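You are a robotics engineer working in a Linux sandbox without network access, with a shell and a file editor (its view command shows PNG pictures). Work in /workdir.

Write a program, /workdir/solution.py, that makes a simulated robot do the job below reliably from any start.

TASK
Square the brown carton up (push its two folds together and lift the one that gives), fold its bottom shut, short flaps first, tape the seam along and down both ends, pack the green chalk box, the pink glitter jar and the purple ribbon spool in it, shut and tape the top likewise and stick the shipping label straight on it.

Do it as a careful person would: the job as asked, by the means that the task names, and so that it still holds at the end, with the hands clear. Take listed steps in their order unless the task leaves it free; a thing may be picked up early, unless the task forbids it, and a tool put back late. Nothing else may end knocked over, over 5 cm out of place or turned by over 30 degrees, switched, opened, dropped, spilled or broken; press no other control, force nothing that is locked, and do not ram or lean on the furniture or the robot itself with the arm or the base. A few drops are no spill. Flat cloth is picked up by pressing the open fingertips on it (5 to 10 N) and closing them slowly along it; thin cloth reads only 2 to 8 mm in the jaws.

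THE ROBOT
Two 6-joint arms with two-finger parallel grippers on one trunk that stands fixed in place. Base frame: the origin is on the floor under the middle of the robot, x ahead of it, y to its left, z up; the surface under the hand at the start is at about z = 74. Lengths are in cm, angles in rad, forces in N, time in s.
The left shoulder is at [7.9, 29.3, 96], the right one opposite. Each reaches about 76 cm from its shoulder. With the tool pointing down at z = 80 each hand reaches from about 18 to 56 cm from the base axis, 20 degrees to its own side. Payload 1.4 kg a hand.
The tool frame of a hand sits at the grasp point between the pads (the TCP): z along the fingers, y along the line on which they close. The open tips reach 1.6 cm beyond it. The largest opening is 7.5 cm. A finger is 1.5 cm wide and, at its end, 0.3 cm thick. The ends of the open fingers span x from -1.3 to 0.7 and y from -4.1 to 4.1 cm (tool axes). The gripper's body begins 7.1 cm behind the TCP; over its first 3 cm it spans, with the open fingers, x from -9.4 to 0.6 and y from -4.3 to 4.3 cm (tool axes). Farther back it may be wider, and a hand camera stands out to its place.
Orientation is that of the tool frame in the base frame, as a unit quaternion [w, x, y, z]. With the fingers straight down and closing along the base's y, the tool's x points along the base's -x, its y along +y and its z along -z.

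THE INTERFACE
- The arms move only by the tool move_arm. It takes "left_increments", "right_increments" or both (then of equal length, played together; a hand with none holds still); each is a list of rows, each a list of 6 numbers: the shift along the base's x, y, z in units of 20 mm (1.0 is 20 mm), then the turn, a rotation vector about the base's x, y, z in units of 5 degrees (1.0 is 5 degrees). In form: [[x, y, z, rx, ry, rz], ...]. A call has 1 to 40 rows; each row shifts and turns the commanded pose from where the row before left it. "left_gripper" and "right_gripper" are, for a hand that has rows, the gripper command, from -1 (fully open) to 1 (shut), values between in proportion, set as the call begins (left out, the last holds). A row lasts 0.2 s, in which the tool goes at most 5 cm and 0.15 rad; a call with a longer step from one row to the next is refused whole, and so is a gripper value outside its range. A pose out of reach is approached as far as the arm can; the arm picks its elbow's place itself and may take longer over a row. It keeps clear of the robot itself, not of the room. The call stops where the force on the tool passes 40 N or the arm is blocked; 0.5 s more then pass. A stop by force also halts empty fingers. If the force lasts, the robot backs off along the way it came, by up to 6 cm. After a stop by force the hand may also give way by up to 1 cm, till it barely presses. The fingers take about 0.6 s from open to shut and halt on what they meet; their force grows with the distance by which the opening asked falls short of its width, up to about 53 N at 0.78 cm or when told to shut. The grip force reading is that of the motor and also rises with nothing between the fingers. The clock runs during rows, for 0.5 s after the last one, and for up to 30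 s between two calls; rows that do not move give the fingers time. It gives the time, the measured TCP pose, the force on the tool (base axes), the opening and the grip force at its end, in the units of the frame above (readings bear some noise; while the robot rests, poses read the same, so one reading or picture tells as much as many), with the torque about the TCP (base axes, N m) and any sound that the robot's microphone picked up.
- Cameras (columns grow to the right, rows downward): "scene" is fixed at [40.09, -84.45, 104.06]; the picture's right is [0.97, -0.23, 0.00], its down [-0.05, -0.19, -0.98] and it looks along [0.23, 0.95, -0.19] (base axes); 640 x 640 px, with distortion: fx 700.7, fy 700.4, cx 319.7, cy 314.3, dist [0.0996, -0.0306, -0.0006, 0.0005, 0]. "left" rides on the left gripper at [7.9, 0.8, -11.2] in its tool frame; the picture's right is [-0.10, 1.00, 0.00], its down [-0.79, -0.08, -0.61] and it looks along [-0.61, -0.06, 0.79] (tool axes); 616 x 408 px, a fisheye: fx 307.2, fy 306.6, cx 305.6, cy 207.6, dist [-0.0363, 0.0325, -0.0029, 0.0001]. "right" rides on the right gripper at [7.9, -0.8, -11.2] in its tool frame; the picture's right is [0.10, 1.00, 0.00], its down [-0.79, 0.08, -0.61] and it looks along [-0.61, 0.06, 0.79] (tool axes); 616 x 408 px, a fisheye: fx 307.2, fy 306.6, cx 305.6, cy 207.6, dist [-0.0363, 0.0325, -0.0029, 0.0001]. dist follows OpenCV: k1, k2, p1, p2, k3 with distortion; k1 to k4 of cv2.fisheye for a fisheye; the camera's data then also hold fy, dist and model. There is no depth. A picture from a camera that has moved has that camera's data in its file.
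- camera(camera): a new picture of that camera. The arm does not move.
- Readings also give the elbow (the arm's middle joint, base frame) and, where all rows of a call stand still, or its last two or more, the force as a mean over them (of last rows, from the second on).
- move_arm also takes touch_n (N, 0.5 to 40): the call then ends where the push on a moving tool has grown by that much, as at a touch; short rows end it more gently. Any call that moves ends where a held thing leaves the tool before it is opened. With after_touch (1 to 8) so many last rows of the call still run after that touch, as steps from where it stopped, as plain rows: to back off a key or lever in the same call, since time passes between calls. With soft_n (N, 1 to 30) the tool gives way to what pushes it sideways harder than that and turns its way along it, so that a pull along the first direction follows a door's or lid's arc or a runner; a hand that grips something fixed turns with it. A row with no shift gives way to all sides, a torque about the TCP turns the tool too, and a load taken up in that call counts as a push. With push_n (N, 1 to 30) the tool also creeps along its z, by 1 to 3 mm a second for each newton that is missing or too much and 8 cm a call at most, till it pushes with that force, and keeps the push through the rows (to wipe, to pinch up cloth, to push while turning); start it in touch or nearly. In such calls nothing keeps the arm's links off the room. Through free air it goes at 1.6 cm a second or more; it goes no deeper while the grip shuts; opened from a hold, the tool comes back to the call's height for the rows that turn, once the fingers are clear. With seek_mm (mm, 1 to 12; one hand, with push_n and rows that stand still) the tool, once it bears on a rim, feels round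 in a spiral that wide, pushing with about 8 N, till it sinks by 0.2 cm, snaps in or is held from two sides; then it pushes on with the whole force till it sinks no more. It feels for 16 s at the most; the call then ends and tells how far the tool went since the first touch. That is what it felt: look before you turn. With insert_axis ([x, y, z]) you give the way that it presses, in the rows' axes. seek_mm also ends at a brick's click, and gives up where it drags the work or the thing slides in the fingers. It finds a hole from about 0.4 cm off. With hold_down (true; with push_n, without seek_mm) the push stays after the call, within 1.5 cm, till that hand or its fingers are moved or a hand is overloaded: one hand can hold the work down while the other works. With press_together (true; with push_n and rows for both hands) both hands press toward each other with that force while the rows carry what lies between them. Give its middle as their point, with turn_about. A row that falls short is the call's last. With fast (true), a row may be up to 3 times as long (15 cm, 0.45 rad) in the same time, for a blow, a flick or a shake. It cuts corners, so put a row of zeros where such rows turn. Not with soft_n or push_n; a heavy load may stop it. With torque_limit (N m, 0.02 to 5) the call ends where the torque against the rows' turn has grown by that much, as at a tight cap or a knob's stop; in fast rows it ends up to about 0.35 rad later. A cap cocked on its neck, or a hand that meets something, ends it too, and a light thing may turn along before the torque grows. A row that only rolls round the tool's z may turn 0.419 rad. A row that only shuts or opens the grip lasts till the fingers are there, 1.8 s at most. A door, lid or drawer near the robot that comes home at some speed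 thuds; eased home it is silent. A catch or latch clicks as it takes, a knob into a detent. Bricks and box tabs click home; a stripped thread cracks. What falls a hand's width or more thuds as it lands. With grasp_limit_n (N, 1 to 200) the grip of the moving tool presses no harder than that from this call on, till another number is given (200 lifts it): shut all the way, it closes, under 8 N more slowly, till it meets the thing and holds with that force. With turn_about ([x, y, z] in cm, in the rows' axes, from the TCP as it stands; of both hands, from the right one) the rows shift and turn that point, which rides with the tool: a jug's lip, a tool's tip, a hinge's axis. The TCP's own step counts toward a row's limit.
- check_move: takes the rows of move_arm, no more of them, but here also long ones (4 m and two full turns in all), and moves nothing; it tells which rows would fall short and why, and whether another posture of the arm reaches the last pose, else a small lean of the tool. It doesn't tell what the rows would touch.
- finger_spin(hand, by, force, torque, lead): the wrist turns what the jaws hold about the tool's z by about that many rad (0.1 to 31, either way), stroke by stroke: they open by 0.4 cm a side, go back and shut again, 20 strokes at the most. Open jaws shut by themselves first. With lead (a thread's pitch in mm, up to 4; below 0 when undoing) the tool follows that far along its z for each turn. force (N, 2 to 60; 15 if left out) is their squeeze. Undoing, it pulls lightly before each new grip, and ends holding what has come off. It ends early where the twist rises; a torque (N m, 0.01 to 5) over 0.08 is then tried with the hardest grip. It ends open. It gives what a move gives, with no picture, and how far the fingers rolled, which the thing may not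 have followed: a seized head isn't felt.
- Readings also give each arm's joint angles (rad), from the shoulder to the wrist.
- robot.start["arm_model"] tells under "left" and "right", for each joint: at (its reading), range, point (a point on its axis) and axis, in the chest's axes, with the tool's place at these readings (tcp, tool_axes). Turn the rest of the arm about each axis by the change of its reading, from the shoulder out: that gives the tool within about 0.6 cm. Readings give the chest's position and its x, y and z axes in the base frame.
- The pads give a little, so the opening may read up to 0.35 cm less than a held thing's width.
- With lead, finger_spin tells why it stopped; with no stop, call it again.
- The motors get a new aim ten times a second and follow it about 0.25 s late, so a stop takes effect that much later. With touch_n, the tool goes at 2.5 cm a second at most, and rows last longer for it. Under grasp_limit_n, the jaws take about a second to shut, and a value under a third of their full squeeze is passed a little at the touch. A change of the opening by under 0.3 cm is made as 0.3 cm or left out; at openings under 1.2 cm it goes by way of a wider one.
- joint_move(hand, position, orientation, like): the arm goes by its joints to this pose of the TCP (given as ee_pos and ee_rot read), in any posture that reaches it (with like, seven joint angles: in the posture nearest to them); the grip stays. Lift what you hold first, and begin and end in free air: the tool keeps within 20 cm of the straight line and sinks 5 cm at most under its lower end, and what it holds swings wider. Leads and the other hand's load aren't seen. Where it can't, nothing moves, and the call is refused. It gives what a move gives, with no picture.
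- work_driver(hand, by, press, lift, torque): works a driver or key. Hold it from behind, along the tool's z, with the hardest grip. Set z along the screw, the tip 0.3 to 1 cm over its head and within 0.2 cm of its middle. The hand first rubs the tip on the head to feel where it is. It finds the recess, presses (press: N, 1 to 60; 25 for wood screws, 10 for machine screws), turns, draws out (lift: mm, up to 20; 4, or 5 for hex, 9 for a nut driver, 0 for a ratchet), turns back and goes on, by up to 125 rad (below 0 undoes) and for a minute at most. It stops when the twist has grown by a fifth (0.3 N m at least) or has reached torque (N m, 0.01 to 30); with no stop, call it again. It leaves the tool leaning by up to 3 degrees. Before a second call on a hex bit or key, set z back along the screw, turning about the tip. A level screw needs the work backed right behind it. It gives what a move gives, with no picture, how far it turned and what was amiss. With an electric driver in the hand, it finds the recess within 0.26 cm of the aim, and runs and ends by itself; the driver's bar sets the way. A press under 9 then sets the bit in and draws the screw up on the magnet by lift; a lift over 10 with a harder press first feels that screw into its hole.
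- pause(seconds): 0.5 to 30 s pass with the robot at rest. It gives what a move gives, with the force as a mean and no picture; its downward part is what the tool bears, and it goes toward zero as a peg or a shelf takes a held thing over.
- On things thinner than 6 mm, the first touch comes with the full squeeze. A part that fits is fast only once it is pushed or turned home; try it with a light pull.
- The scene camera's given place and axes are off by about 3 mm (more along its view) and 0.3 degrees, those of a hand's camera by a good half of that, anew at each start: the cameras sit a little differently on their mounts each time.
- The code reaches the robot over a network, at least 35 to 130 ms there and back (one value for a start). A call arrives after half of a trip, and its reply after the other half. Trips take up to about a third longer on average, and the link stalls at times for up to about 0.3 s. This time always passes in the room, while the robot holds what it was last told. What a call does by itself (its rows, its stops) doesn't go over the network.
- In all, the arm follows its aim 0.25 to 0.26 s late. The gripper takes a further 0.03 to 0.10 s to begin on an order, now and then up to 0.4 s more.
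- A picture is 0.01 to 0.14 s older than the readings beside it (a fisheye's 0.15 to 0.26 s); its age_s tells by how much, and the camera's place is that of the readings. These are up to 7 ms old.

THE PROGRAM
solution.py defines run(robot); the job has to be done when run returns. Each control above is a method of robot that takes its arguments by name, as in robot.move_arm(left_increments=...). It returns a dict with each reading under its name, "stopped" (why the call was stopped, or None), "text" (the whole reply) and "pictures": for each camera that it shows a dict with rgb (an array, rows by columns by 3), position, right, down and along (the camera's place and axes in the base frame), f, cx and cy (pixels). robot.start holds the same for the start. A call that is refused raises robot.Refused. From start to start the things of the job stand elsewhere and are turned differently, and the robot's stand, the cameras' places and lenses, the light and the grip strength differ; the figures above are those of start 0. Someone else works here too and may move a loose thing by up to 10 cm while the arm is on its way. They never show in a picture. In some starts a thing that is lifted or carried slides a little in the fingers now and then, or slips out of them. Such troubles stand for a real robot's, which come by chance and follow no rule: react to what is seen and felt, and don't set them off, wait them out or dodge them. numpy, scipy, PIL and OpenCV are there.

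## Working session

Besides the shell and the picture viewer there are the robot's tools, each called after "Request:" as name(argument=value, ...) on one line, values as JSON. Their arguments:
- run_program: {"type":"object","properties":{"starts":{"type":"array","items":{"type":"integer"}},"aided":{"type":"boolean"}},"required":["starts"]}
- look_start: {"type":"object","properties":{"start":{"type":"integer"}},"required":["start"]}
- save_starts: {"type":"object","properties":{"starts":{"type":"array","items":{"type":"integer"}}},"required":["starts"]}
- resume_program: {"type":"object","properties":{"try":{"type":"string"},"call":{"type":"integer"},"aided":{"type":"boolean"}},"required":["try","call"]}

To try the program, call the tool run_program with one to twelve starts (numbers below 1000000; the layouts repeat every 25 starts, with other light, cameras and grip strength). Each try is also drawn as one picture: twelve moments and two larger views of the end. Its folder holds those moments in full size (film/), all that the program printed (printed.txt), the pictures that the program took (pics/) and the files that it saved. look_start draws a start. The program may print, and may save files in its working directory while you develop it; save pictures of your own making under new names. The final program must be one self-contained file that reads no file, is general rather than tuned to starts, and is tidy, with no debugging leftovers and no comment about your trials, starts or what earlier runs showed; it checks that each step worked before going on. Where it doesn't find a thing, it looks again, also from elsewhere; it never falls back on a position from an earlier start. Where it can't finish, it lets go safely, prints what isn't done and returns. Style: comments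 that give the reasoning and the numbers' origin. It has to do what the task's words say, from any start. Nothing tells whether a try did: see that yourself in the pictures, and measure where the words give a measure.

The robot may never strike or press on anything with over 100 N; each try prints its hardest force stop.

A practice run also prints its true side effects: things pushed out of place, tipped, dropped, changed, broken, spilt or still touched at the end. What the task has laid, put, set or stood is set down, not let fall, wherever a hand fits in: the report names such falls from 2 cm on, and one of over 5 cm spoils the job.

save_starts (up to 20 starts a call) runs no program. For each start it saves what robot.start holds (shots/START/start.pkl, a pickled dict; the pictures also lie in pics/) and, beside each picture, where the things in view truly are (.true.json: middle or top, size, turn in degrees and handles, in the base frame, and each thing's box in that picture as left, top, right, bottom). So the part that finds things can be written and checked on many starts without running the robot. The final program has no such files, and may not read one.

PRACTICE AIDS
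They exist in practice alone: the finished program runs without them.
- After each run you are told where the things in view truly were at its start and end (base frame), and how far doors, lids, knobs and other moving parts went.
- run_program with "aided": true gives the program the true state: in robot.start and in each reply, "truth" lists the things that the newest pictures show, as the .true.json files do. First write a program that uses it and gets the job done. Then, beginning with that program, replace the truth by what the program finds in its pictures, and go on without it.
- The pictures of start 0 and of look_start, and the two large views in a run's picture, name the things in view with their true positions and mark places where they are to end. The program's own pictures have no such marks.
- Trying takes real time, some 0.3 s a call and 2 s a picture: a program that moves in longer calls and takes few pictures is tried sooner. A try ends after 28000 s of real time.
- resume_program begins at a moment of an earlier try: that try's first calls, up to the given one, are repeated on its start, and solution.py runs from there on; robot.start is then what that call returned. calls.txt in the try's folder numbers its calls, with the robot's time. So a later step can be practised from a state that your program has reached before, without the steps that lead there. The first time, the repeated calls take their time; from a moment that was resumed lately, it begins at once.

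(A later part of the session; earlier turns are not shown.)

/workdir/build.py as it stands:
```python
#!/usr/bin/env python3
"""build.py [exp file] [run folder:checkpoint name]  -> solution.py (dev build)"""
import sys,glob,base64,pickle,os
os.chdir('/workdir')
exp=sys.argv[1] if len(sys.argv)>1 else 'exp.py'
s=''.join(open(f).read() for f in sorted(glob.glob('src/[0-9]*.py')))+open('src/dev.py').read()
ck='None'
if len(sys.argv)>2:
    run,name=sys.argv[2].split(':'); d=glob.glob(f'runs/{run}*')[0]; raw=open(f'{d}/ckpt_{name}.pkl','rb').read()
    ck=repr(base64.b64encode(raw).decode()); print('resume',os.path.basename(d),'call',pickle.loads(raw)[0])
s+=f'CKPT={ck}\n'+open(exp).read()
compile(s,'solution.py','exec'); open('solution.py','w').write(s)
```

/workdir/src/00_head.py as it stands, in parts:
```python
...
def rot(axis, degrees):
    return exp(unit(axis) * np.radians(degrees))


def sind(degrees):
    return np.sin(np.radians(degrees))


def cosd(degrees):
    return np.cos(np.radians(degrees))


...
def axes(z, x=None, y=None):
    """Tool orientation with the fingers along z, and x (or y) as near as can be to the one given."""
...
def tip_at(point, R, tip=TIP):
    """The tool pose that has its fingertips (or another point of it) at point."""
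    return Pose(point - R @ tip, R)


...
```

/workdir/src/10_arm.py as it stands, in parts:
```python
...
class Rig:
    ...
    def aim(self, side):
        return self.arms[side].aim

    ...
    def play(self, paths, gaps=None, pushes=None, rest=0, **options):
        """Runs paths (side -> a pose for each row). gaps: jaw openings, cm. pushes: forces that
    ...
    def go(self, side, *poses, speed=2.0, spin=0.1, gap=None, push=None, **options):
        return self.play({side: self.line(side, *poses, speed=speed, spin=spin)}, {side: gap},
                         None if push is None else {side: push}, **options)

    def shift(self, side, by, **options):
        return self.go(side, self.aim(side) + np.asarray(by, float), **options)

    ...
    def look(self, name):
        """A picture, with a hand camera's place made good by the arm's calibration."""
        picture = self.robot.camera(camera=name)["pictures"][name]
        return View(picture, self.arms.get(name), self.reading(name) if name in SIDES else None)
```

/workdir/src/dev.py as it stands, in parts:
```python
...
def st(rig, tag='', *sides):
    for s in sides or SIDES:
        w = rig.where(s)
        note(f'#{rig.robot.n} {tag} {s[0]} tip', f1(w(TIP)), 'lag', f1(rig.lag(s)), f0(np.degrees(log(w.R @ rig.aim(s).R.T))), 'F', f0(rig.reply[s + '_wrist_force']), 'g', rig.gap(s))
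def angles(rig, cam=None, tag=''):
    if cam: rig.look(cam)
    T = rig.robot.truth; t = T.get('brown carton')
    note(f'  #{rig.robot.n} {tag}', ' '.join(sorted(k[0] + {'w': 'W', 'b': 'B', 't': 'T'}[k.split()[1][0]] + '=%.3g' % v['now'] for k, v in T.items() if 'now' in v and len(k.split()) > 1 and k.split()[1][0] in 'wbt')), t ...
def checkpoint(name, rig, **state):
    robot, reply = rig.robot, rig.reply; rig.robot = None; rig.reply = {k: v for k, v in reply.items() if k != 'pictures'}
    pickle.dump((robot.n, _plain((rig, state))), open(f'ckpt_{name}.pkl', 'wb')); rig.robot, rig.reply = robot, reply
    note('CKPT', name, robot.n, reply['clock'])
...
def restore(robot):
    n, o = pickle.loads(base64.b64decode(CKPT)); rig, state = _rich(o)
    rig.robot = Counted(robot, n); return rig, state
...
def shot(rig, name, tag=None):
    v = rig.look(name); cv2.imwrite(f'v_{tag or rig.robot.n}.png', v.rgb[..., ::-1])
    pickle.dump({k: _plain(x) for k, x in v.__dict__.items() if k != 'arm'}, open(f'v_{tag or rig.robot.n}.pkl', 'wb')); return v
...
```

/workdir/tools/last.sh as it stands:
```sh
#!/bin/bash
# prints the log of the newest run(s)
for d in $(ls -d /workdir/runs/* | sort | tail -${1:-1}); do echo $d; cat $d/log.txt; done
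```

View /workdir/view/a.png

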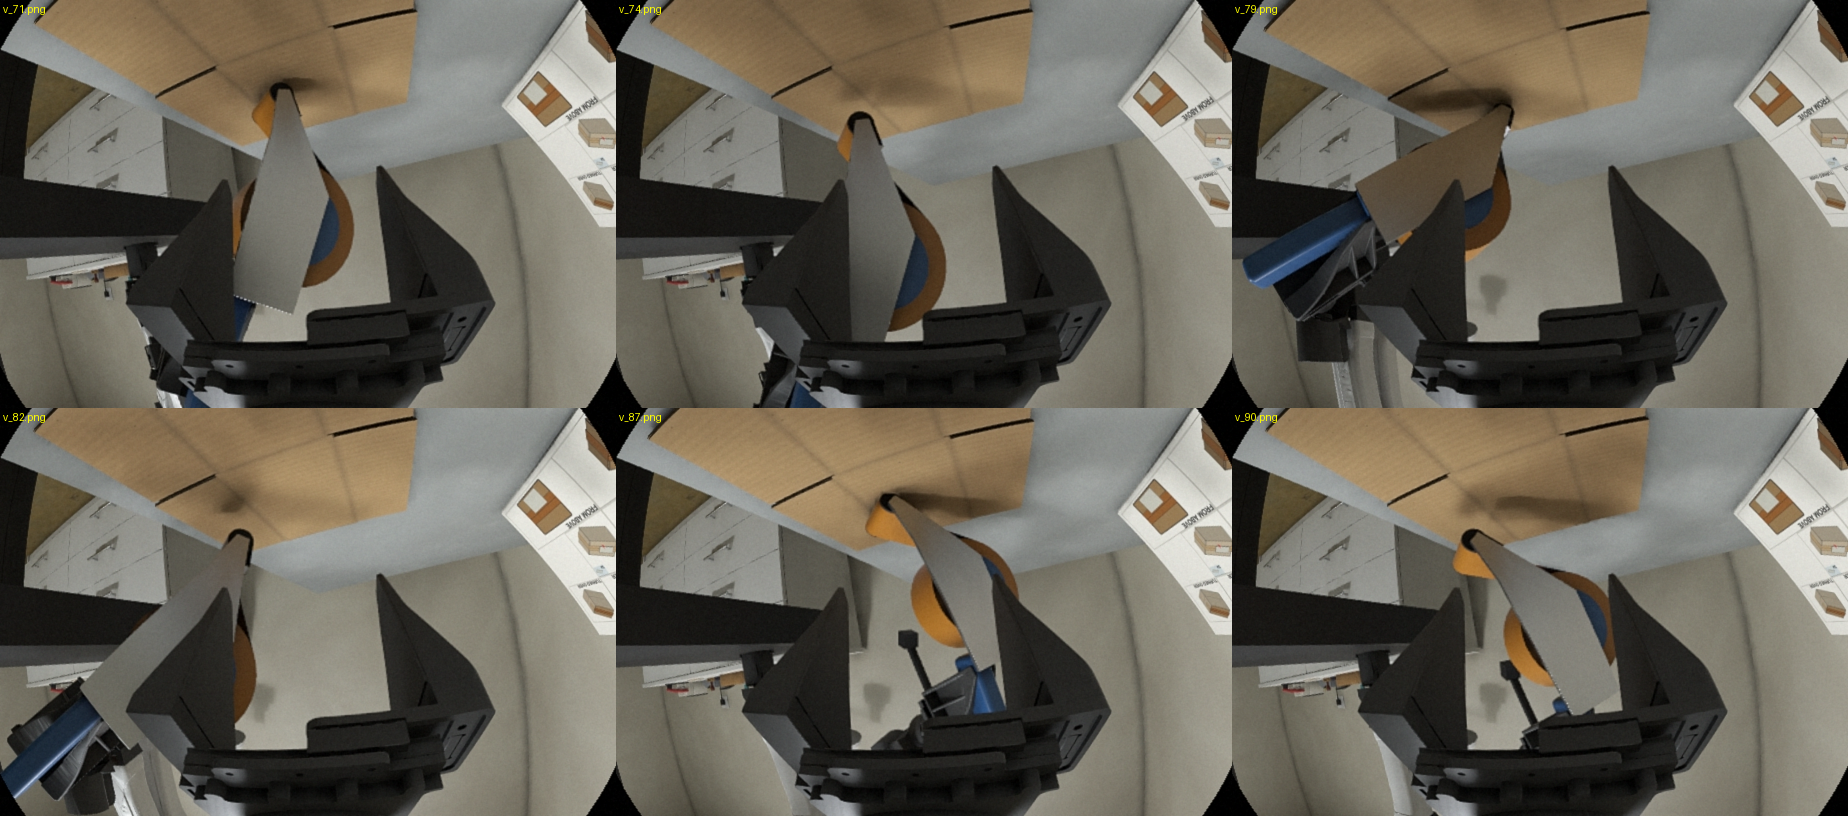

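```bash
cd /workdir
cp exp.py /tmp/exp_gun.py
cat > exp.py <<'EOF'
def run(robot):
    rig,S=restore(robot); C=S['carton']; u=C.R[:,0]; v=C.R[:,1]; x=S['x']; z0=S['z0']
    t=45
    R={'left':rot(Z,10)@axes(-u*cosd(t)-Z*sind(t),x=v),'right':rot(Z,-10)@axes(u*cosd(t)-Z*sind(t),x=v)}
    def P(s,x,z): return tip_at(C((x,0,z)),R[s])
    def arc(th): return P('right',x['right']+14*(1-cosd(th)),z0['right']+14*sind(th)-0.5)
    def to(a,b,F):
        rig.play({'right':[arc(k) for k in np.linspace(a,b,int(abs(b-a)/3)+2)[1:]]},None,{'right':F}); st(rig,'arc%d'%b,'right'); angles(rig)
    rig.look('scene')
    to(90,100,3*u-10*Z)
    rig.go('left',rig.aim('left')+(4*u+0.5*Z),push=(0,0,0)); angles(rig)
    rig.go('left',rig.aim('left')+(12*u+12*Z))
    to(100,125,-7*Z); to(125,150,-4*Z); shot(rig,'right')
    to(150,110,0*Z); to(110,85,0*Z); rig.shift('right',-3*u+3*Z); 
    rig.robot.pause(seconds=5); angles(rig,'scene')
    checkpoint('tube',rig)
EOF
./build.py exp.py 017:sq
```

```text
resume 017_start8 call 65
```

Request:
resume_program(try="017_start8", call=65, aided=true)

```text
start 8: the program ran to its end; ended at 132 s after 12 calls; force stops 0; side effects: none; picture: runs/024_start8/film.png
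truly, at the start (base frame, cm): brown carton middle [47.0, -15.0, 74.2], turned -90.0 degrees; green chalk box middle [43.2, 24.5, 75.2], turned 86.0 degrees; brown carton inside top [42.5, -15.0, 81.3], turned -90.0 degrees; pink glitter jar middle [36.2, 15.4, 75.8], turned -156.0 degrees; purple ribbon spool middle [64.9, 1.5, 75.4], turned -24.0 degrees; shipping label middle [58.8, 12.5, 81.5], turned -90.0 degrees; brown carton left bottom flap middle [38.8, -12.0, 74.8], turned to 0.0 degrees (shut 90.0, open 0.0); brown carton front bottom flap middle [38.4, -15.0, 74.2], turned to 0.0 degrees (shut 90.0, open 0.0); brown carton left wall middle [47.0, -12.0, 74.8], turned to 2.0 degrees (shut 90.0, open 0.0); brown carton back bottom flap middle [38.4, -29.0, 75.1], turned to 0.0 degrees (shut 90.0, open 0.0); brown carton back wall middle [47.0, -29.0, 75.1], turned to 178.0 degrees (shut 90.0, open 0.0); brown carton left top flap middle [55.2, -12.0, 74.8], turned to 0.0 degrees (shut 90.0, open 0.0); label feeder middle [62.1, 12.5, 77.7], turned -90.0 degrees; brown carton front top flap middle [55.6, -15.0, 74.2], turned to 0.0 degrees (shut 90.0, open 0.0); brown carton back top flap middle [55.6, -29.0, 75.1], turned to 0.0 degrees (shut 90.0, open 0.0)
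truly, at the end (base frame, cm): brown carton middle [44.1, 15.6, 74.2], turned -92.0 degrees; green chalk box middle [43.2, 30.2, 75.2], turned 88.0 degrees; brown carton inside top [39.7, 15.8, 81.3], turned -92.0 degrees; pink glitter jar middle [36.1, 28.0, 75.8], turned -149.0 degrees; purple ribbon spool middle [64.9, 1.5, 75.4], turned -24.0 degrees; shipping label middle [59.2, 12.5, 83.2], turned -90.0 degrees; brown carton left wall middle [44.3, 19.9, 78.4], turned to 33.1 degrees (shut 90.0, open 0.0); brown carton left top flap middle [52.5, 19.6, 78.3], turned to 0.2 degrees (shut 90.0, open 0.0); brown carton left bottom flap middle [36.0, 20.2, 78.4], turned to -0.0 degrees (shut 90.0, open 0.0); brown carton front top flap middle [52.8, 15.3, 74.2], turned to 0.8 degrees (shut 90.0, open 0.0); brown carton front bottom flap middle [35.5, 15.9, 74.2], turned to 0.8 degrees (shut 90.0, open 0.0); brown carton back wall middle [43.7, 3.9, 82.2], turned to 146.9 degrees (shut 90.0, open 0.0); brown carton back top flap middle [52.3, 3.6, 82.2], turned to 0.0 degrees (shut 90.0, open 0.0); brown carton back bottom flap middle [35.1, 4.2, 82.2], turned to 0.0 degrees (shut 90.0, open 0.0); label feeder middle [62.1, 12.5, 77.7], turned -90.0 degrees; brown carton right wall middle [43.5, -0.3, 78.0], turned to 33.1 degrees (shut 90.0, open 0.0)
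truly, parts that move: brown carton left bottom flap turns from 90 (shut) to 0 (open) degrees: 0 at the start, -0.1 to 0 on the way, -0 at the end; brown carton front bottom flap turns from 90 (shut) to 0 (open) degrees: 0 at the start, 0 to 0.8 on the way, 0.8 at the end; brown carton left wall turns from 90 (shut) to 0 (open) degrees: 2 at the start, 2 to 97.4 on the way, 33.1 at the end; brown carton back bottom flap turns from 90 (shut) to 0 (open) degrees: 0 at the start, 0 to 0 on the way, 0 at the end; brown carton back wall turns from 90 (shut) to 0 (open) degrees: 178 at the start, 82.6 to 178 on the way, 146.9 at the end; brown carton left top flap turns from 90 (shut) to 0 (open) degrees: 0 at the start, 0 to 0.2 on the way, 0.2 at the end; brown carton front top flap turns from 90 (shut) to 0 (open) degrees: 0 at the start, 0 to 0.8 on the way, 0.8 at the end; brown carton back top flap turns from 90 (shut) to 0 (open) degrees: 0 at the start, 0 to 0 on the way, 0 at the end
```

```bash
cd /workdir && tools/last.sh | sed 's/[a-z][BT]=[-0-9.]* //g'
```

```text
/workdir/runs/024_start8
#67 arc100 r tip 43.7 -15.8 83.9 lag -1.1 -1.3 -3.7 (-6 3 0) F (0 -3 2) g 0.7
  #67  bW=82.6 lW=97.4 rW=97.4 ([43.9, -5.9, 74.3], -96.0, 1)
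  #68  bW=104 lW=75.7 rW=75.7 ([43.9, -2.4, 74.5], -95.0, 1)
#70 arc125 r tip 44.1 -10.5 82.0 lag -1.0 -1.6 -3.3 (-6 3 -1) F (-4 -2 2) g 0.72
  #70  bW=132 lW=48 rW=48 ([44.0, 8.6, 74.2], -93.0, 0)
#71 arc150 r tip 44.5 -6.1 78.5 lag -0.9 -1.3 -2.3 (-4 2 -1) F (2 -2 0) g 0.72
  #71  bW=150 lW=30.2 rW=30.2 ([44.1, 15.6, 74.2], -92.0, 0)
#73 arc110 r tip 44.9 -12.2 86.8 lag 0.0 -0.1 -0.2 (0 0 0) F (-1 0 -3) g 0.72
  #73  bW=147 lW=33.1 rW=33.1 ([44.1, 15.6, 74.2], -92.0, 0)
#74 arc85 r tip 44.6 -18.1 87.7 lag 0.1 -0.0 -0.0 (0 0 0) F (-4 2 0) g 0.72
  #74  bW=147 lW=33.1 rW=33.1 ([44.1, 15.6, 74.2], -92.0, 0)
  #77  bW=147 lW=33.1 rW=33.1 ([44.1, 15.6, 74.2], -92.0, 0)
CKPT tube 77 126.4
```

```bash
cd /workdir && cat > exp.py <<'EOF'
def run(robot):
    rig,S=restore(robot); C=S['carton']; u=C.R[:,0]; v=C.R[:,1]; x=S['x']; z0=S['z0']
    t=45
    R={'left':rot(Z,10)@axes(-u*cosd(t)-Z*sind(t),x=v),'right':rot(Z,-10)@axes(u*cosd(t)-Z*sind(t),x=v)}
    def P(s,x,z): return tip_at(C((x,0,z)),R[s])
    def arc(th): return P('right',x['right']+14*(1-cosd(th))+1.0,0.7+14*sind(th)-1.2)
    def to(a,b,F):
        rig.play({'right':[arc(k) for k in np.linspace(a,b,int(abs(b-a)/3)+2)[1:]]},None,{'right':F}); st(rig,'arc%d'%b,'right'); angles(rig)
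    rig.look('scene')
    rig.go('right',arc(90)+Z*1.2,gap=3.5,speed=0.5,rest=1); st(rig,'open','right'); angles(rig)
    to(90,90,1*u-8*Z); shot(rig,'right')
    to(90,102,1*u-10*Z)
    rig.go('left',rig.aim('left')+(4*u+0.5*Z),push=(0,0,0)); angles(rig)
    rig.go('left',rig.aim('left')+(12*u+12*Z))
    to(102,125,-7*Z); to(125,150,-4*Z); shot(rig,'right')
    to(150,110,0*Z); to(110,85,0*Z); rig.shift('right',-3*u+3*Z); 
    rig.robot.pause(seconds=5); angles(rig,'scene')
    checkpoint('tube',rig)
EOF
./build.py exp.py 017:sq
```

```text
resume 017_start8 call 65
```

Request:
resume_program(try="017_start8", call=65, aided=true)

```text
start 8: the program ran to its end; ended at 135 s after 15 calls; force stops 0; side effects: none; picture: runs/025_start8/film.png
truly, at the start (base frame, cm): brown carton middle [47.0, -15.0, 74.2], turned -90.0 degrees; green chalk box middle [43.2, 24.5, 75.2], turned 86.0 degrees; brown carton inside top [42.5, -15.0, 81.3], turned -90.0 degrees; pink glitter jar middle [36.2, 15.4, 75.8], turned -156.0 degrees; purple ribbon spool middle [64.9, 1.5, 75.4], turned -24.0 degrees; shipping label middle [58.8, 12.5, 81.5], turned -90.0 degrees; brown carton left bottom flap middle [38.8, -12.0, 74.8], turned to 0.0 degrees (shut 90.0, open 0.0); brown carton front bottom flap middle [38.4, -15.0, 74.2], turned to 0.0 degrees (shut 90.0, open 0.0); brown carton left wall middle [47.0, -12.0, 74.8], turned to 2.0 degrees (shut 90.0, open 0.0); brown carton back bottom flap middle [38.4, -29.0, 75.1], turned to 0.0 degrees (shut 90.0, open 0.0); brown carton back wall middle [47.0, -29.0, 75.1], turned to 178.0 degrees (shut 90.0, open 0.0); brown carton left top flap middle [55.2, -12.0, 74.8], turned to 0.0 degrees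 (shut 90.0, open 0.0); label feeder middle [62.1, 12.5, 77.7], turned -90.0 degrees; brown carton front top flap middle [55.6, -15.0, 74.2], turned to 0.0 degrees (shut 90.0, open 0.0); brown carton back top flap middle [55.6, -29.0, 75.1], turned to 0.0 degrees (shut 90.0, open 0.0)
truly, at the end (base frame, cm): brown carton middle [42.6, -3.8, 74.2], turned -102.0 degrees; green chalk box middle [43.2, 24.5, 75.2], turned 86.0 degrees; pink glitter jar middle [36.2, 15.4, 75.8], turned -156.0 degrees; purple ribbon spool middle [64.9, 1.5, 75.4], turned -24.0 degrees; shipping label middle [58.8, 12.5, 81.5], turned -90.0 degrees; brown carton right wall middle [40.5, -13.9, 81.4], turned to 88.3 degrees (shut 90.0, open 0.0); brown carton right top flap middle [48.6, -15.6, 81.3], turned to -0.0 degrees (shut 90.0, open 0.0); brown carton left wall middle [44.7, 6.0, 81.4], turned to 88.3 degrees (shut 90.0, open 0.0); brown carton back wall middle [42.5, -4.2, 88.5], turned to 91.7 degrees (shut 90.0, open 0.0); brown carton right bottom flap middle [32.4, -12.2, 81.3], turned to 0.0 degrees (shut 90.0, open 0.0); brown carton back top flap middle [51.0, -5.9, 88.6], turned to -1.3 degrees (shut 90.0, open 0.0); brown carton left bottom flap middle [36.6, 7.7, 81.4], turned to 0.0 degrees (shut 90.0, open 0.0); brown carton left top flap middle [52.6, 3.9, 81.4], turned to 6.4 degrees (shut 90.0, open 0.0); brown carton back bottom flap middle [34.1, -2.4, 88.5], turned to 0.0 degrees (shut 90.0, open 0.0); label feeder middle [62.1, 12.5, 77.7], turned -90.0 degrees; brown carton front top flap middle [51.1, -5.5, 74.2], turned to 0.5 degrees (shut 90.0, open 0.0)
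truly, parts that move: brown carton left bottom flap turns from 90 (shut) to 0 (open) degrees: 0 at the start, 0 to 0 on the way, 0 at the end; brown carton front bottom flap turns from 90 (shut) to 0 (open) degrees: 0 at the start, 0 to 1.5 on the way, 1.4 at the end; brown carton left wall turns from 90 (shut) to 0 (open) degrees: 2 at the start, 2 to 135 on the way, 88.3 at the end; brown carton back bottom flap turns from 90 (shut) to 0 (open) degrees: 0 at the start, 0 to 0 on the way, 0 at the end; brown carton back wall turns from 90 (shut) to 0 (open) degrees: 178 at the start, 45 to 178 on the way, 91.7 at the end; brown carton left top flap turns from 90 (shut) to 0 (open) degrees: 0 at the start, 0 to 19.4 on the way, 6.4 at the end; brown carton front top flap turns from 90 (shut) to 0 (open) degrees: 0 at the start, 0 to 0.5 on the way, 0.5 at the end; brown carton back top flap turns from 90 (shut) to 0 (open) degrees: 0 at the start, -13 to 0 on the way, -1.3 at the end
```

```bash
cd /workdir && tools/last.sh | sed 's/[a-z][BT]=[-0-9.]* //g'
```

```text
/workdir/runs/025_start8
#67 open r tip 44.6 -15.9 88.3 lag -0.1 0.0 -0.4 (0 0 0) F (-1 -2 -2) g 3.54
  #67  bW=85.7 lW=94.3 rW=94.3 ([44.1, -5.9, 75.0], -95.0, 3)
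#68 arc90 r tip 44.9 -16.1 87.1 lag 0.3 -0.2 -0.4 (-1 -1 0) F (0 -1 10) g 3.58
  #68  bW=82.5 lW=97.5 rW=97.5 ([44.1, -5.9, 74.3], -94.0, 1)
#70 arc102 r tip 44.7 -12.8 86.4 lag -0.1 0.2 -0.8 (0 0 1) F (-4 2 8) g 3.6
  #70  bW=68.1 lW=112 rW=112 ([44.1, -5.9, 74.4], -94.0, 1)
  #71  bW=69.2 lW=111 rW=111 ([44.1, -5.9, 74.2], -94.0, 0)
#73 arc125 r tip 44.6 -9.3 83.5 lag -0.6 -1.4 -1.5 (-3 2 -1) F (-2 -4 8) g 3.54
  #73  bW=45 lW=135 rW=135 ([43.4, -7.6, 74.3], -97.0, 1)
#74 arc150 r tip 44.4 -6.1 83.1 lag -1.0 -2.3 2.6 (1 5 -1) F (-9 -17 23) g 3.55
  #74  bW=45 lW=135 rW=135 ([42.5, -4.3, 74.2], -104.0, 0)
#76 arc110 r tip 45.1 -11.2 86.6 lag 0.1 -0.1 -0.1 (0 0 0) F (0 1 -1) g 3.54
  #76  bW=71.3 lW=109 rW=109 ([42.6, -3.7, 74.2], -102.0, 0)
#77 arc85 r tip 44.7 -17.0 87.4 lag 0.1 0.1 -0.1 (0 0 0) F (-5 0 1) g 3.54
  #77  bW=91.7 lW=88.3 rW=88.3 ([42.6, -3.8, 74.2], -102.0, 0)
  #80  bW=91.7 lW=88.3 rW=88.3 ([42.6, -3.8, 74.2], -102.0, 0)
CKPT tube 80 129.2
```

```bash
cd /workdir; ls; wc -l src/*.py exp.py
```

```text
build.py
exp.py
lib0.py
pics
runs
shots
solution.py
src
start0
tools
view
  104 src/00_head.py
  259 src/10_arm.py
   86 src/20_view.py
  126 src/30_calib.py
   79 src/dev.py
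   18 exp.py
  672 total
```

```bash
cd /workdir; cat src/00_head.py src/10_arm.py
```

```text
"""Square, tape, pack, seal and label a shipping carton with two soft arms."""
import cv2
import numpy as np
from scipy.ndimage import gaussian_filter, map_coordinates
from scipy.optimize import least_squares
from scipy.spatial.transform import Rotation

TABLE = 74.0  # height of the work top, cm
SIDES = {"left": 1, "right": -1}  # the sign of y on each arm's side


class Trouble(Exception):
    """A step did not work and could not be made good."""


# ---------------------------------------------------------------- geometry

def vec(*values):
    return np.array(values, float)


X, Y, Z = np.eye(3)
DOWN = np.diag([-1.0, 1.0, -1.0])  # fingers down, closing along the base's y


def unit(v):
    v = np.asarray(v, float)
    return v / np.linalg.norm(v)


def exp(v):
    """Rotation matrix of a rotation vector (rad)."""
    return cv2.Rodrigues(np.asarray(v, float).copy())[0]


def log(R):
    return Rotation.from_matrix(R).as_rotvec()


def rot(axis, degrees):
    return exp(unit(axis) * np.radians(degrees))


def sind(degrees):
    return np.sin(np.radians(degrees))


def cosd(degrees):
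    return np.cos(np.radians(degrees))


def heading(v):
    return np.degrees(np.arctan2(v[1], v[0]))


def wrap(degrees, period=360.0):
    return (degrees + period / 2) % period - period / 2


def axes(z, x=None, y=None):
    """Tool orientation with the fingers along z, and x (or y) as near as can be to the one given."""
    z = unit(z)
    if x is not None:
        x = unit(x - z * (x @ z))
        return np.column_stack([x, np.cross(z, x), z])
    y = unit(y - z * (y @ z))
    return np.column_stack([np.cross(y, z), y, z])


class Pose:
    """A frame: origin p and axes R (columns). a @ b chains frames; a(points) maps points."""

    def __init__(self, p=(0, 0, 0), R=np.eye(3)):
        self.p, self.R = np.array(p, float), np.array(R, float)

    def __matmul__(self, other):
        return Pose(self(other.p), self.R @ other.R)

    def __call__(self, points):
        return np.asarray(points, float) @ self.R.T + self.p

    def __add__(self, shift):
        return Pose(self.p + shift, self.R)

    def inv(self):
        return Pose(-self.R.T @ self.p, self.R.T)

    def turned(self, R, about):
        return Pose(about + R @ (self.p - about), R @ self.R)

    def toward(self, other, t):
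        return Pose(self.p + t * (other.p - self.p), exp(t * log(other.R @ self.R.T)) @ self.R)


TIP = vec(-0.1, 0, 1.6)  # middle of the shut fingertips in the tool frame


def tip_at(point, R, tip=TIP):
    """The tool pose that has its fingertips (or another point of it) at point."""
    return Pose(point - R @ tip, R)


def flat(x, y, yaw, z=TABLE):
    return Pose((x, y, z), rot(Z, yaw))


# ---------------------------------------------------------------- the arms
# Link lengths and joint ranges are those of robot.start["arm_model"], reduced to
# the six joints that move: turret, shoulder, elbow, wrist pitch, wrist swing, roll.

UPPER, FORE, FORE_BEND = 26.4, np.hypot(24.5, 6.0), np.arctan2(6.0, 24.5)
WRIST, HAND, HAND_SIDE = 7.4, 16.63, 4.4
LOW = vec(-2.583, -1.536, 0.035, -1.536, 0.035, -2.059)
HIGH = vec(3.019, 2.059, 3.054, 1.536, 3.107, 2.059)
AHEAD = np.array([[0, 0, 1.0], [0, 1, 0], [-1, 0, 0]])  # the tool with a straight wrist
# The servos act as springs (N m/rad: force reading against lag) with dry friction
# (N m: lag at rest times stiffness). Both are fed forward.
STIFFNESS = vec(80, 80, 80, 10, 10, 10)
FRICTION = vec(0.33, 1.05, 0.8, 0.105, 0.095, 0.07)
# Beyond the encoders the links bend (rad per N m) and have a little play (rad).
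BENDING = np.radians([0.1, 0.11, 0.06, 0.45, 0.45, 0.45])
PLAY = np.radians([0.16, 0.04, 0.04, 0.03, 0.07, 0.0])
CAMERA = vec(7.9, 0, -11.2)  # about where a hand's camera sits in the tool frame


def inverse(side, pose):
    """Joint angles for a tool pose, and how far (rad) they are from any limit (< 0: no reach)."""
    g, R = SIDES[side], pose.R
    w = pose.p - HAND * R[:, 2] - HAND_SIDE * R[:, 0] - (6, 30 * g, 96)
    turret = np.arctan2(w[1], w[0])
    c, s = np.cos(turret), np.sin(turret)
    M = np.array([[c, s, 0], [-s, c, 0], [0, 0, 1]]) @ R @ AHEAD.T
    swing, roll = np.arcsin(np.clip(M[1, 0], -1, 1)), np.arctan2(-M[1, 2], M[1, 1])
    pitch = (np.arctan2(-M[2, 0], M[0, 0]) + np.pi / 2) % (2 * np.pi) - np.pi / 2
    r, h = np.hypot(w[0], w[1]) - 2 - WRIST * np.cos(pitch), w[2] + WRIST * np.sin(pitch)
    span = np.hypot(r, h)
    bend = np.arccos(np.clip((span ** 2 - UPPER ** 2 - FORE ** 2) / (2 * UPPER * FORE), -1, 1))
    shoulder = np.arctan2(r, h) - np.arctan2(FORE * np.sin(bend), UPPER + FORE * np.cos(bend))
    elbow = bend + FORE_BEND
    q = vec(-g * turret, shoulder, elbow, pitch + np.pi / 2 - shoulder - elbow,
            np.pi / 2 + g * swing, -g * roll)
    return q, min((q - LOW).min(), (HIGH - q).min(), (UPPER + FORE - span) / 10)


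def chain(side, q):
    """The tool pose, and a point on each joint's axis and its direction."""
    g = SIDES[side]
    out, across = vec(np.cos(q[0]), -g * np.sin(q[0]), 0), vec(g * np.sin(q[0]), np.cos(q[0]), 0)
    base = vec(6, 30 * g, 96)
    shoulder = base + 2 * out
    elbow = shoulder + UPPER * (np.sin(q[1]) * out + np.cos(q[1]) * Z)
    lean = q[1] + q[2] - FORE_BEND
    wrist = elbow + FORE * (np.sin(lean) * out + np.cos(lean) * Z)
    lean = q[1] + q[2] + q[3]
    ahead = np.sin(lean) * out + np.cos(lean) * Z
    up = np.cross(ahead, across)
    hub = wrist + WRIST * ahead
    z = np.sin(q[4]) * ahead - g * np.cos(q[4]) * across
    y0 = np.cross(up, z)
    x, y = -np.cos(q[5]) * up - g * np.sin(q[5]) * y0, np.cos(q[5]) * y0 - g * np.sin(q[5]) * up
    pose = Pose(hub + HAND * z + HAND_SIDE * x, np.column_stack([x, y, z]))
    return (pose, np.array([base, shoulder, elbow, wrist, hub, hub]),
            np.array([-g * Z, across, across, across, g * up, -g * z]))


def forward(side, q):
    return chain(side, q)[0]


def torques(side, q, force, point):
    """Joint torques (N m) of a force (N, base axes) at a point of the tool (tool frame)."""
    pose, points, directions = chain(side, q)
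    return (np.cross(pose(point) - points, force) * directions).sum(1) / 100


def own_weight(side, q):
    """Joint torques of the arm's own weight; rough masses, as they only scale BENDING."""
    pose, points, directions = chain(side, q)
    places = [points[1:3].mean(0), points[2:4].mean(0), points[3:5].mean(0), points[4],
              points[4] + 7 * pose.R[:, 2]]
    total = np.zeros(6)
    for carried_by, mass, place in zip((2, 3, 4, 4, 6), (1.4, 1.0, 0.45, 0.35, 0.75), places):
        moment = (np.cross(place - points, -9.81 * mass * Z) * directions).sum(1) / 100
        total[:carried_by] += moment[:carried_by]
    return total


class Arm:
    """One arm: what it is told, where it is meant to be, and how its readings err."""

    def __init__(self, side):
        self.side = side
        self.error = np.zeros(15)  # joint zeros (rad), hand mount (cm, rad), arm's foot (cm)
        self.told = None  # the robot's commanded pose
        self.aim = None  # where the tool is truly meant to be
        self.read = None  # joint readings at the last reply
        self.way = np.zeros(6)  # way in which each joint last went, -1 to 1
        self.trim = np.zeros(6)  # what settling has added to the joint commands
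        self.weight, self.weight_at = 0.0, np.zeros(3)  # N, and its place in the tool frame
        self.push, self.push_at = np.zeros(3), TIP  # force that the tool is to exert

    def load(self, q, push):
        return (torques(self.side, q, -self.weight * Z, self.weight_at)
                - torques(self.side, q, push, self.push_at))

    def flex(self, q, push):
        return BENDING * (own_weight(self.side, q) + self.load(q, push)) - PLAY * self.way

    def true_pose(self, q, flex, error=None):
        e = self.error if error is None else error
        return forward(self.side, q + e[:6] + flex) @ Pose(e[6:9], exp(e[9:12])) + e[12:]

    def where(self):
        return self.true_pose(self.read, self.flex(self.read, self.push))

    def joints(self, pose, push=None):
        """The readings at which the tool is truly at pose, and their margin to the limits."""
        e = self.error
        q, margin = inverse(self.side, (pose + -e[12:]) @ Pose(e[6:9], exp(e[9:12])).inv())
        reach = margin if q[2] < FORE_BEND + 0.6 else 1.0
        q = q - e[:6] - self.flex(q, self.push if push is None else push)
        return q, min(reach, (q - LOW).min(), (HIGH - q).min())

    def command(self, q, push):
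        """Joint commands that hold the readings q against friction and load."""
        return q + self.trim + (FRICTION * self.way - self.load(q, push)) / STIFFNESS


class Rig:
    """Moves both arms in true coordinates."""

    def __init__(self, robot):
        self.robot = robot
        self.arms = {side: Arm(side) for side in SIDES}
        self.take(robot.start)
        for side, arm in self.arms.items():
            arm.told, arm.aim = self.reading(side), arm.where()

    def reading(self, side):
        w, x, y, z = self.reply[side + "_ee_rot"]
        return Pose(self.reply[side + "_ee_pos"], Rotation.from_quat([x, y, z, w]).as_matrix())

    def take(self, reply):
        self.reply = reply
        for side, arm in self.arms.items():
            arm.read = inverse(side, self.reading(side))[0]

    def where(self, side):
        return self.arms[side].where()

    def aim(self, side):
        return self.arms[side].aim

    def gap(self, side):
        return self.reply[side + "_finger_gap"]

    def margin(self, side, pose):
        return self.arms[side].joints(pose)[1]

    def play(self, paths, gaps=None, pushes=None, rest=0, **options):
        """Runs paths (side -> a pose for each row). gaps: jaw openings, cm. pushes: forces that
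        the tools are to exert by the last row. Returns None, or why the robot stopped short."""
        count = max(len(path) for path in paths.values())
        told = {}
        for side, path in paths.items():
            arm = self.arms[side]
            first, last = arm.push, np.asarray((pushes or {}).get(side, arm.push), float)
            before, told[side] = arm.joints(arm.aim)[0], []
            for k in range(count + rest):
                push = first + (last - first) * min(1, (k + 1) / count)
                q = arm.joints(path[min(k, len(path) - 1)], push)[0]
                arm.way = np.clip(arm.way + (q - before) / 0.002, -1, 1)
                before = q
                told[side].append(forward(side, np.clip(arm.command(q, push), LOW + 0.015, HIGH - 0.015)))
            arm.aim, arm.push = path[-1], last
        return self.send(told, gaps, **options)

    def send(self, told, gaps=None, **options):
        rows = {side: [] for side in told}
        for poses in zip(*told.values()):
            steps = {}
            for side, pose in zip(told, poses):
                arm = self.arms[side]
                steps[side] = np.r_[pose.p - arm.told.p, log(pose.R @ arm.told.R.T)]
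                arm.told = pose
            # A row may go 5 cm and 0.15 rad at most; longer ones are split.
            parts = max(int(max(np.linalg.norm(s[:3]) / 4.9, np.linalg.norm(s[3:]) / 0.148)) + 1
                        for s in steps.values())
            for side, step in steps.items():
                rows[side] += [(np.r_[step[:3] / 2, np.degrees(step[3:]) / 5] / parts).tolist()] * parts
        for first in range(0, len(rows[side]), 40):
            call = dict(options)
            for side in told:
                call[side + "_increments"] = rows[side][first:first + 40]
                if gaps and gaps.get(side) is not None:
                    call[side + "_gripper"] = float(np.clip(1 - 2 * gaps[side] / 7.5, -1, 1))
            self.take(self.robot.move_arm(**call))
            why = self.reply["stopped"] or " ".join(
                str(text) for name, text in self.reply.items() if "out of reach" in name)
            if why:
                # The robot has moved its commanded pose back to the tool.
                for side in told:
                    arm = self.arms[side]
                    arm.told, arm.trim, arm.way = self.reading(side), np.zeros(6), np.zeros(6)
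                    arm.aim = arm.where()
                return why
        return None

    def line(self, side, *poses, speed=2.0, spin=0.1, start=None):
        """Straight path through poses, at speed cm and spin rad a row."""
        path, a = [], start or self.aim(side)
        for b in poses:
            n = int(np.ceil(max(np.linalg.norm(b.p - a.p) / speed, np.linalg.norm(log(b.R @ a.R.T)) / spin, 1)))
            path += [a.toward(b, k / n) for k in range(1, n + 1)]
            a = b
        return path

    def swing(self, side, pose, speed=3.5, spin=0.13, start=None):
        """Path on which the joints turn evenly: it never leaves their ranges."""
        a, b = inverse(side, start or self.aim(side))[0], inverse(side, pose)[0]
        fine = [forward(side, a + (b - a) * t) for t in np.linspace(0, 1, 9)]
        n = 8 * max(max(np.linalg.norm(v.p - u.p) / speed, np.linalg.norm(log(v.R @ u.R.T)) / spin)
                    for u, v in zip(fine, fine[1:]))
        n = max(1, int(np.ceil(n)))
        return [forward(side, a + (b - a) * k / n) for k in range(1, n)] + [pose]

    def go(self, side, *poses, speed=2.0, spin=0.1, gap=None, push=None, **options):
        return self.play({side: self.line(side, *poses, speed=speed, spin=spin)}, {side: gap},
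                         None if push is None else {side: push}, **options)

    def shift(self, side, by, **options):
        return self.go(side, self.aim(side) + np.asarray(by, float), **options)

    def grip(self, side, gap, **options):
        return self.play({side: [self.aim(side)]}, {side: gap}, rest=2, **options)

    def lag(self, side, point=TIP):
        """How far a point of the tool is from where it is meant to be."""
        return self.where(side)(point) - self.aim(side)(point)

    def settle(self, *sides, within=0.12, point=TIP, tries=3):
        """In free air: trims the joint commands till the tools are where they are meant to be."""
        for _ in range(tries):
            told = {}
            for side in sides:
                if np.linalg.norm(self.lag(side, point)) > within:
                    arm = self.arms[side]
                    q = arm.joints(arm.aim)[0]
                    miss = q - arm.read
                    way = np.where(np.abs(miss) > 0.0015, np.sign(miss), arm.way)
                    # A joint that must go on is told to go farther; one that must turn back
                    # has its friction fed the other way, and keeps half of what it overshot.
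                    arm.trim += np.where(np.abs(miss) > 0.0015, np.where(way * arm.way > 0, 1.0, 0.3), 0) * miss
                    arm.way = way
                    told[side] = [forward(side, np.clip(arm.command(q, arm.push), LOW + 0.015, HIGH - 0.015))] * 2
            if not told:
                break
            self.send(told)

    def look(self, name):
        """A picture, with a hand camera's place made good by the arm's calibration."""
        picture = self.robot.camera(camera=name)["pictures"][name]
        return View(picture, self.arms.get(name), self.reading(name) if name in SIDES else None)
```

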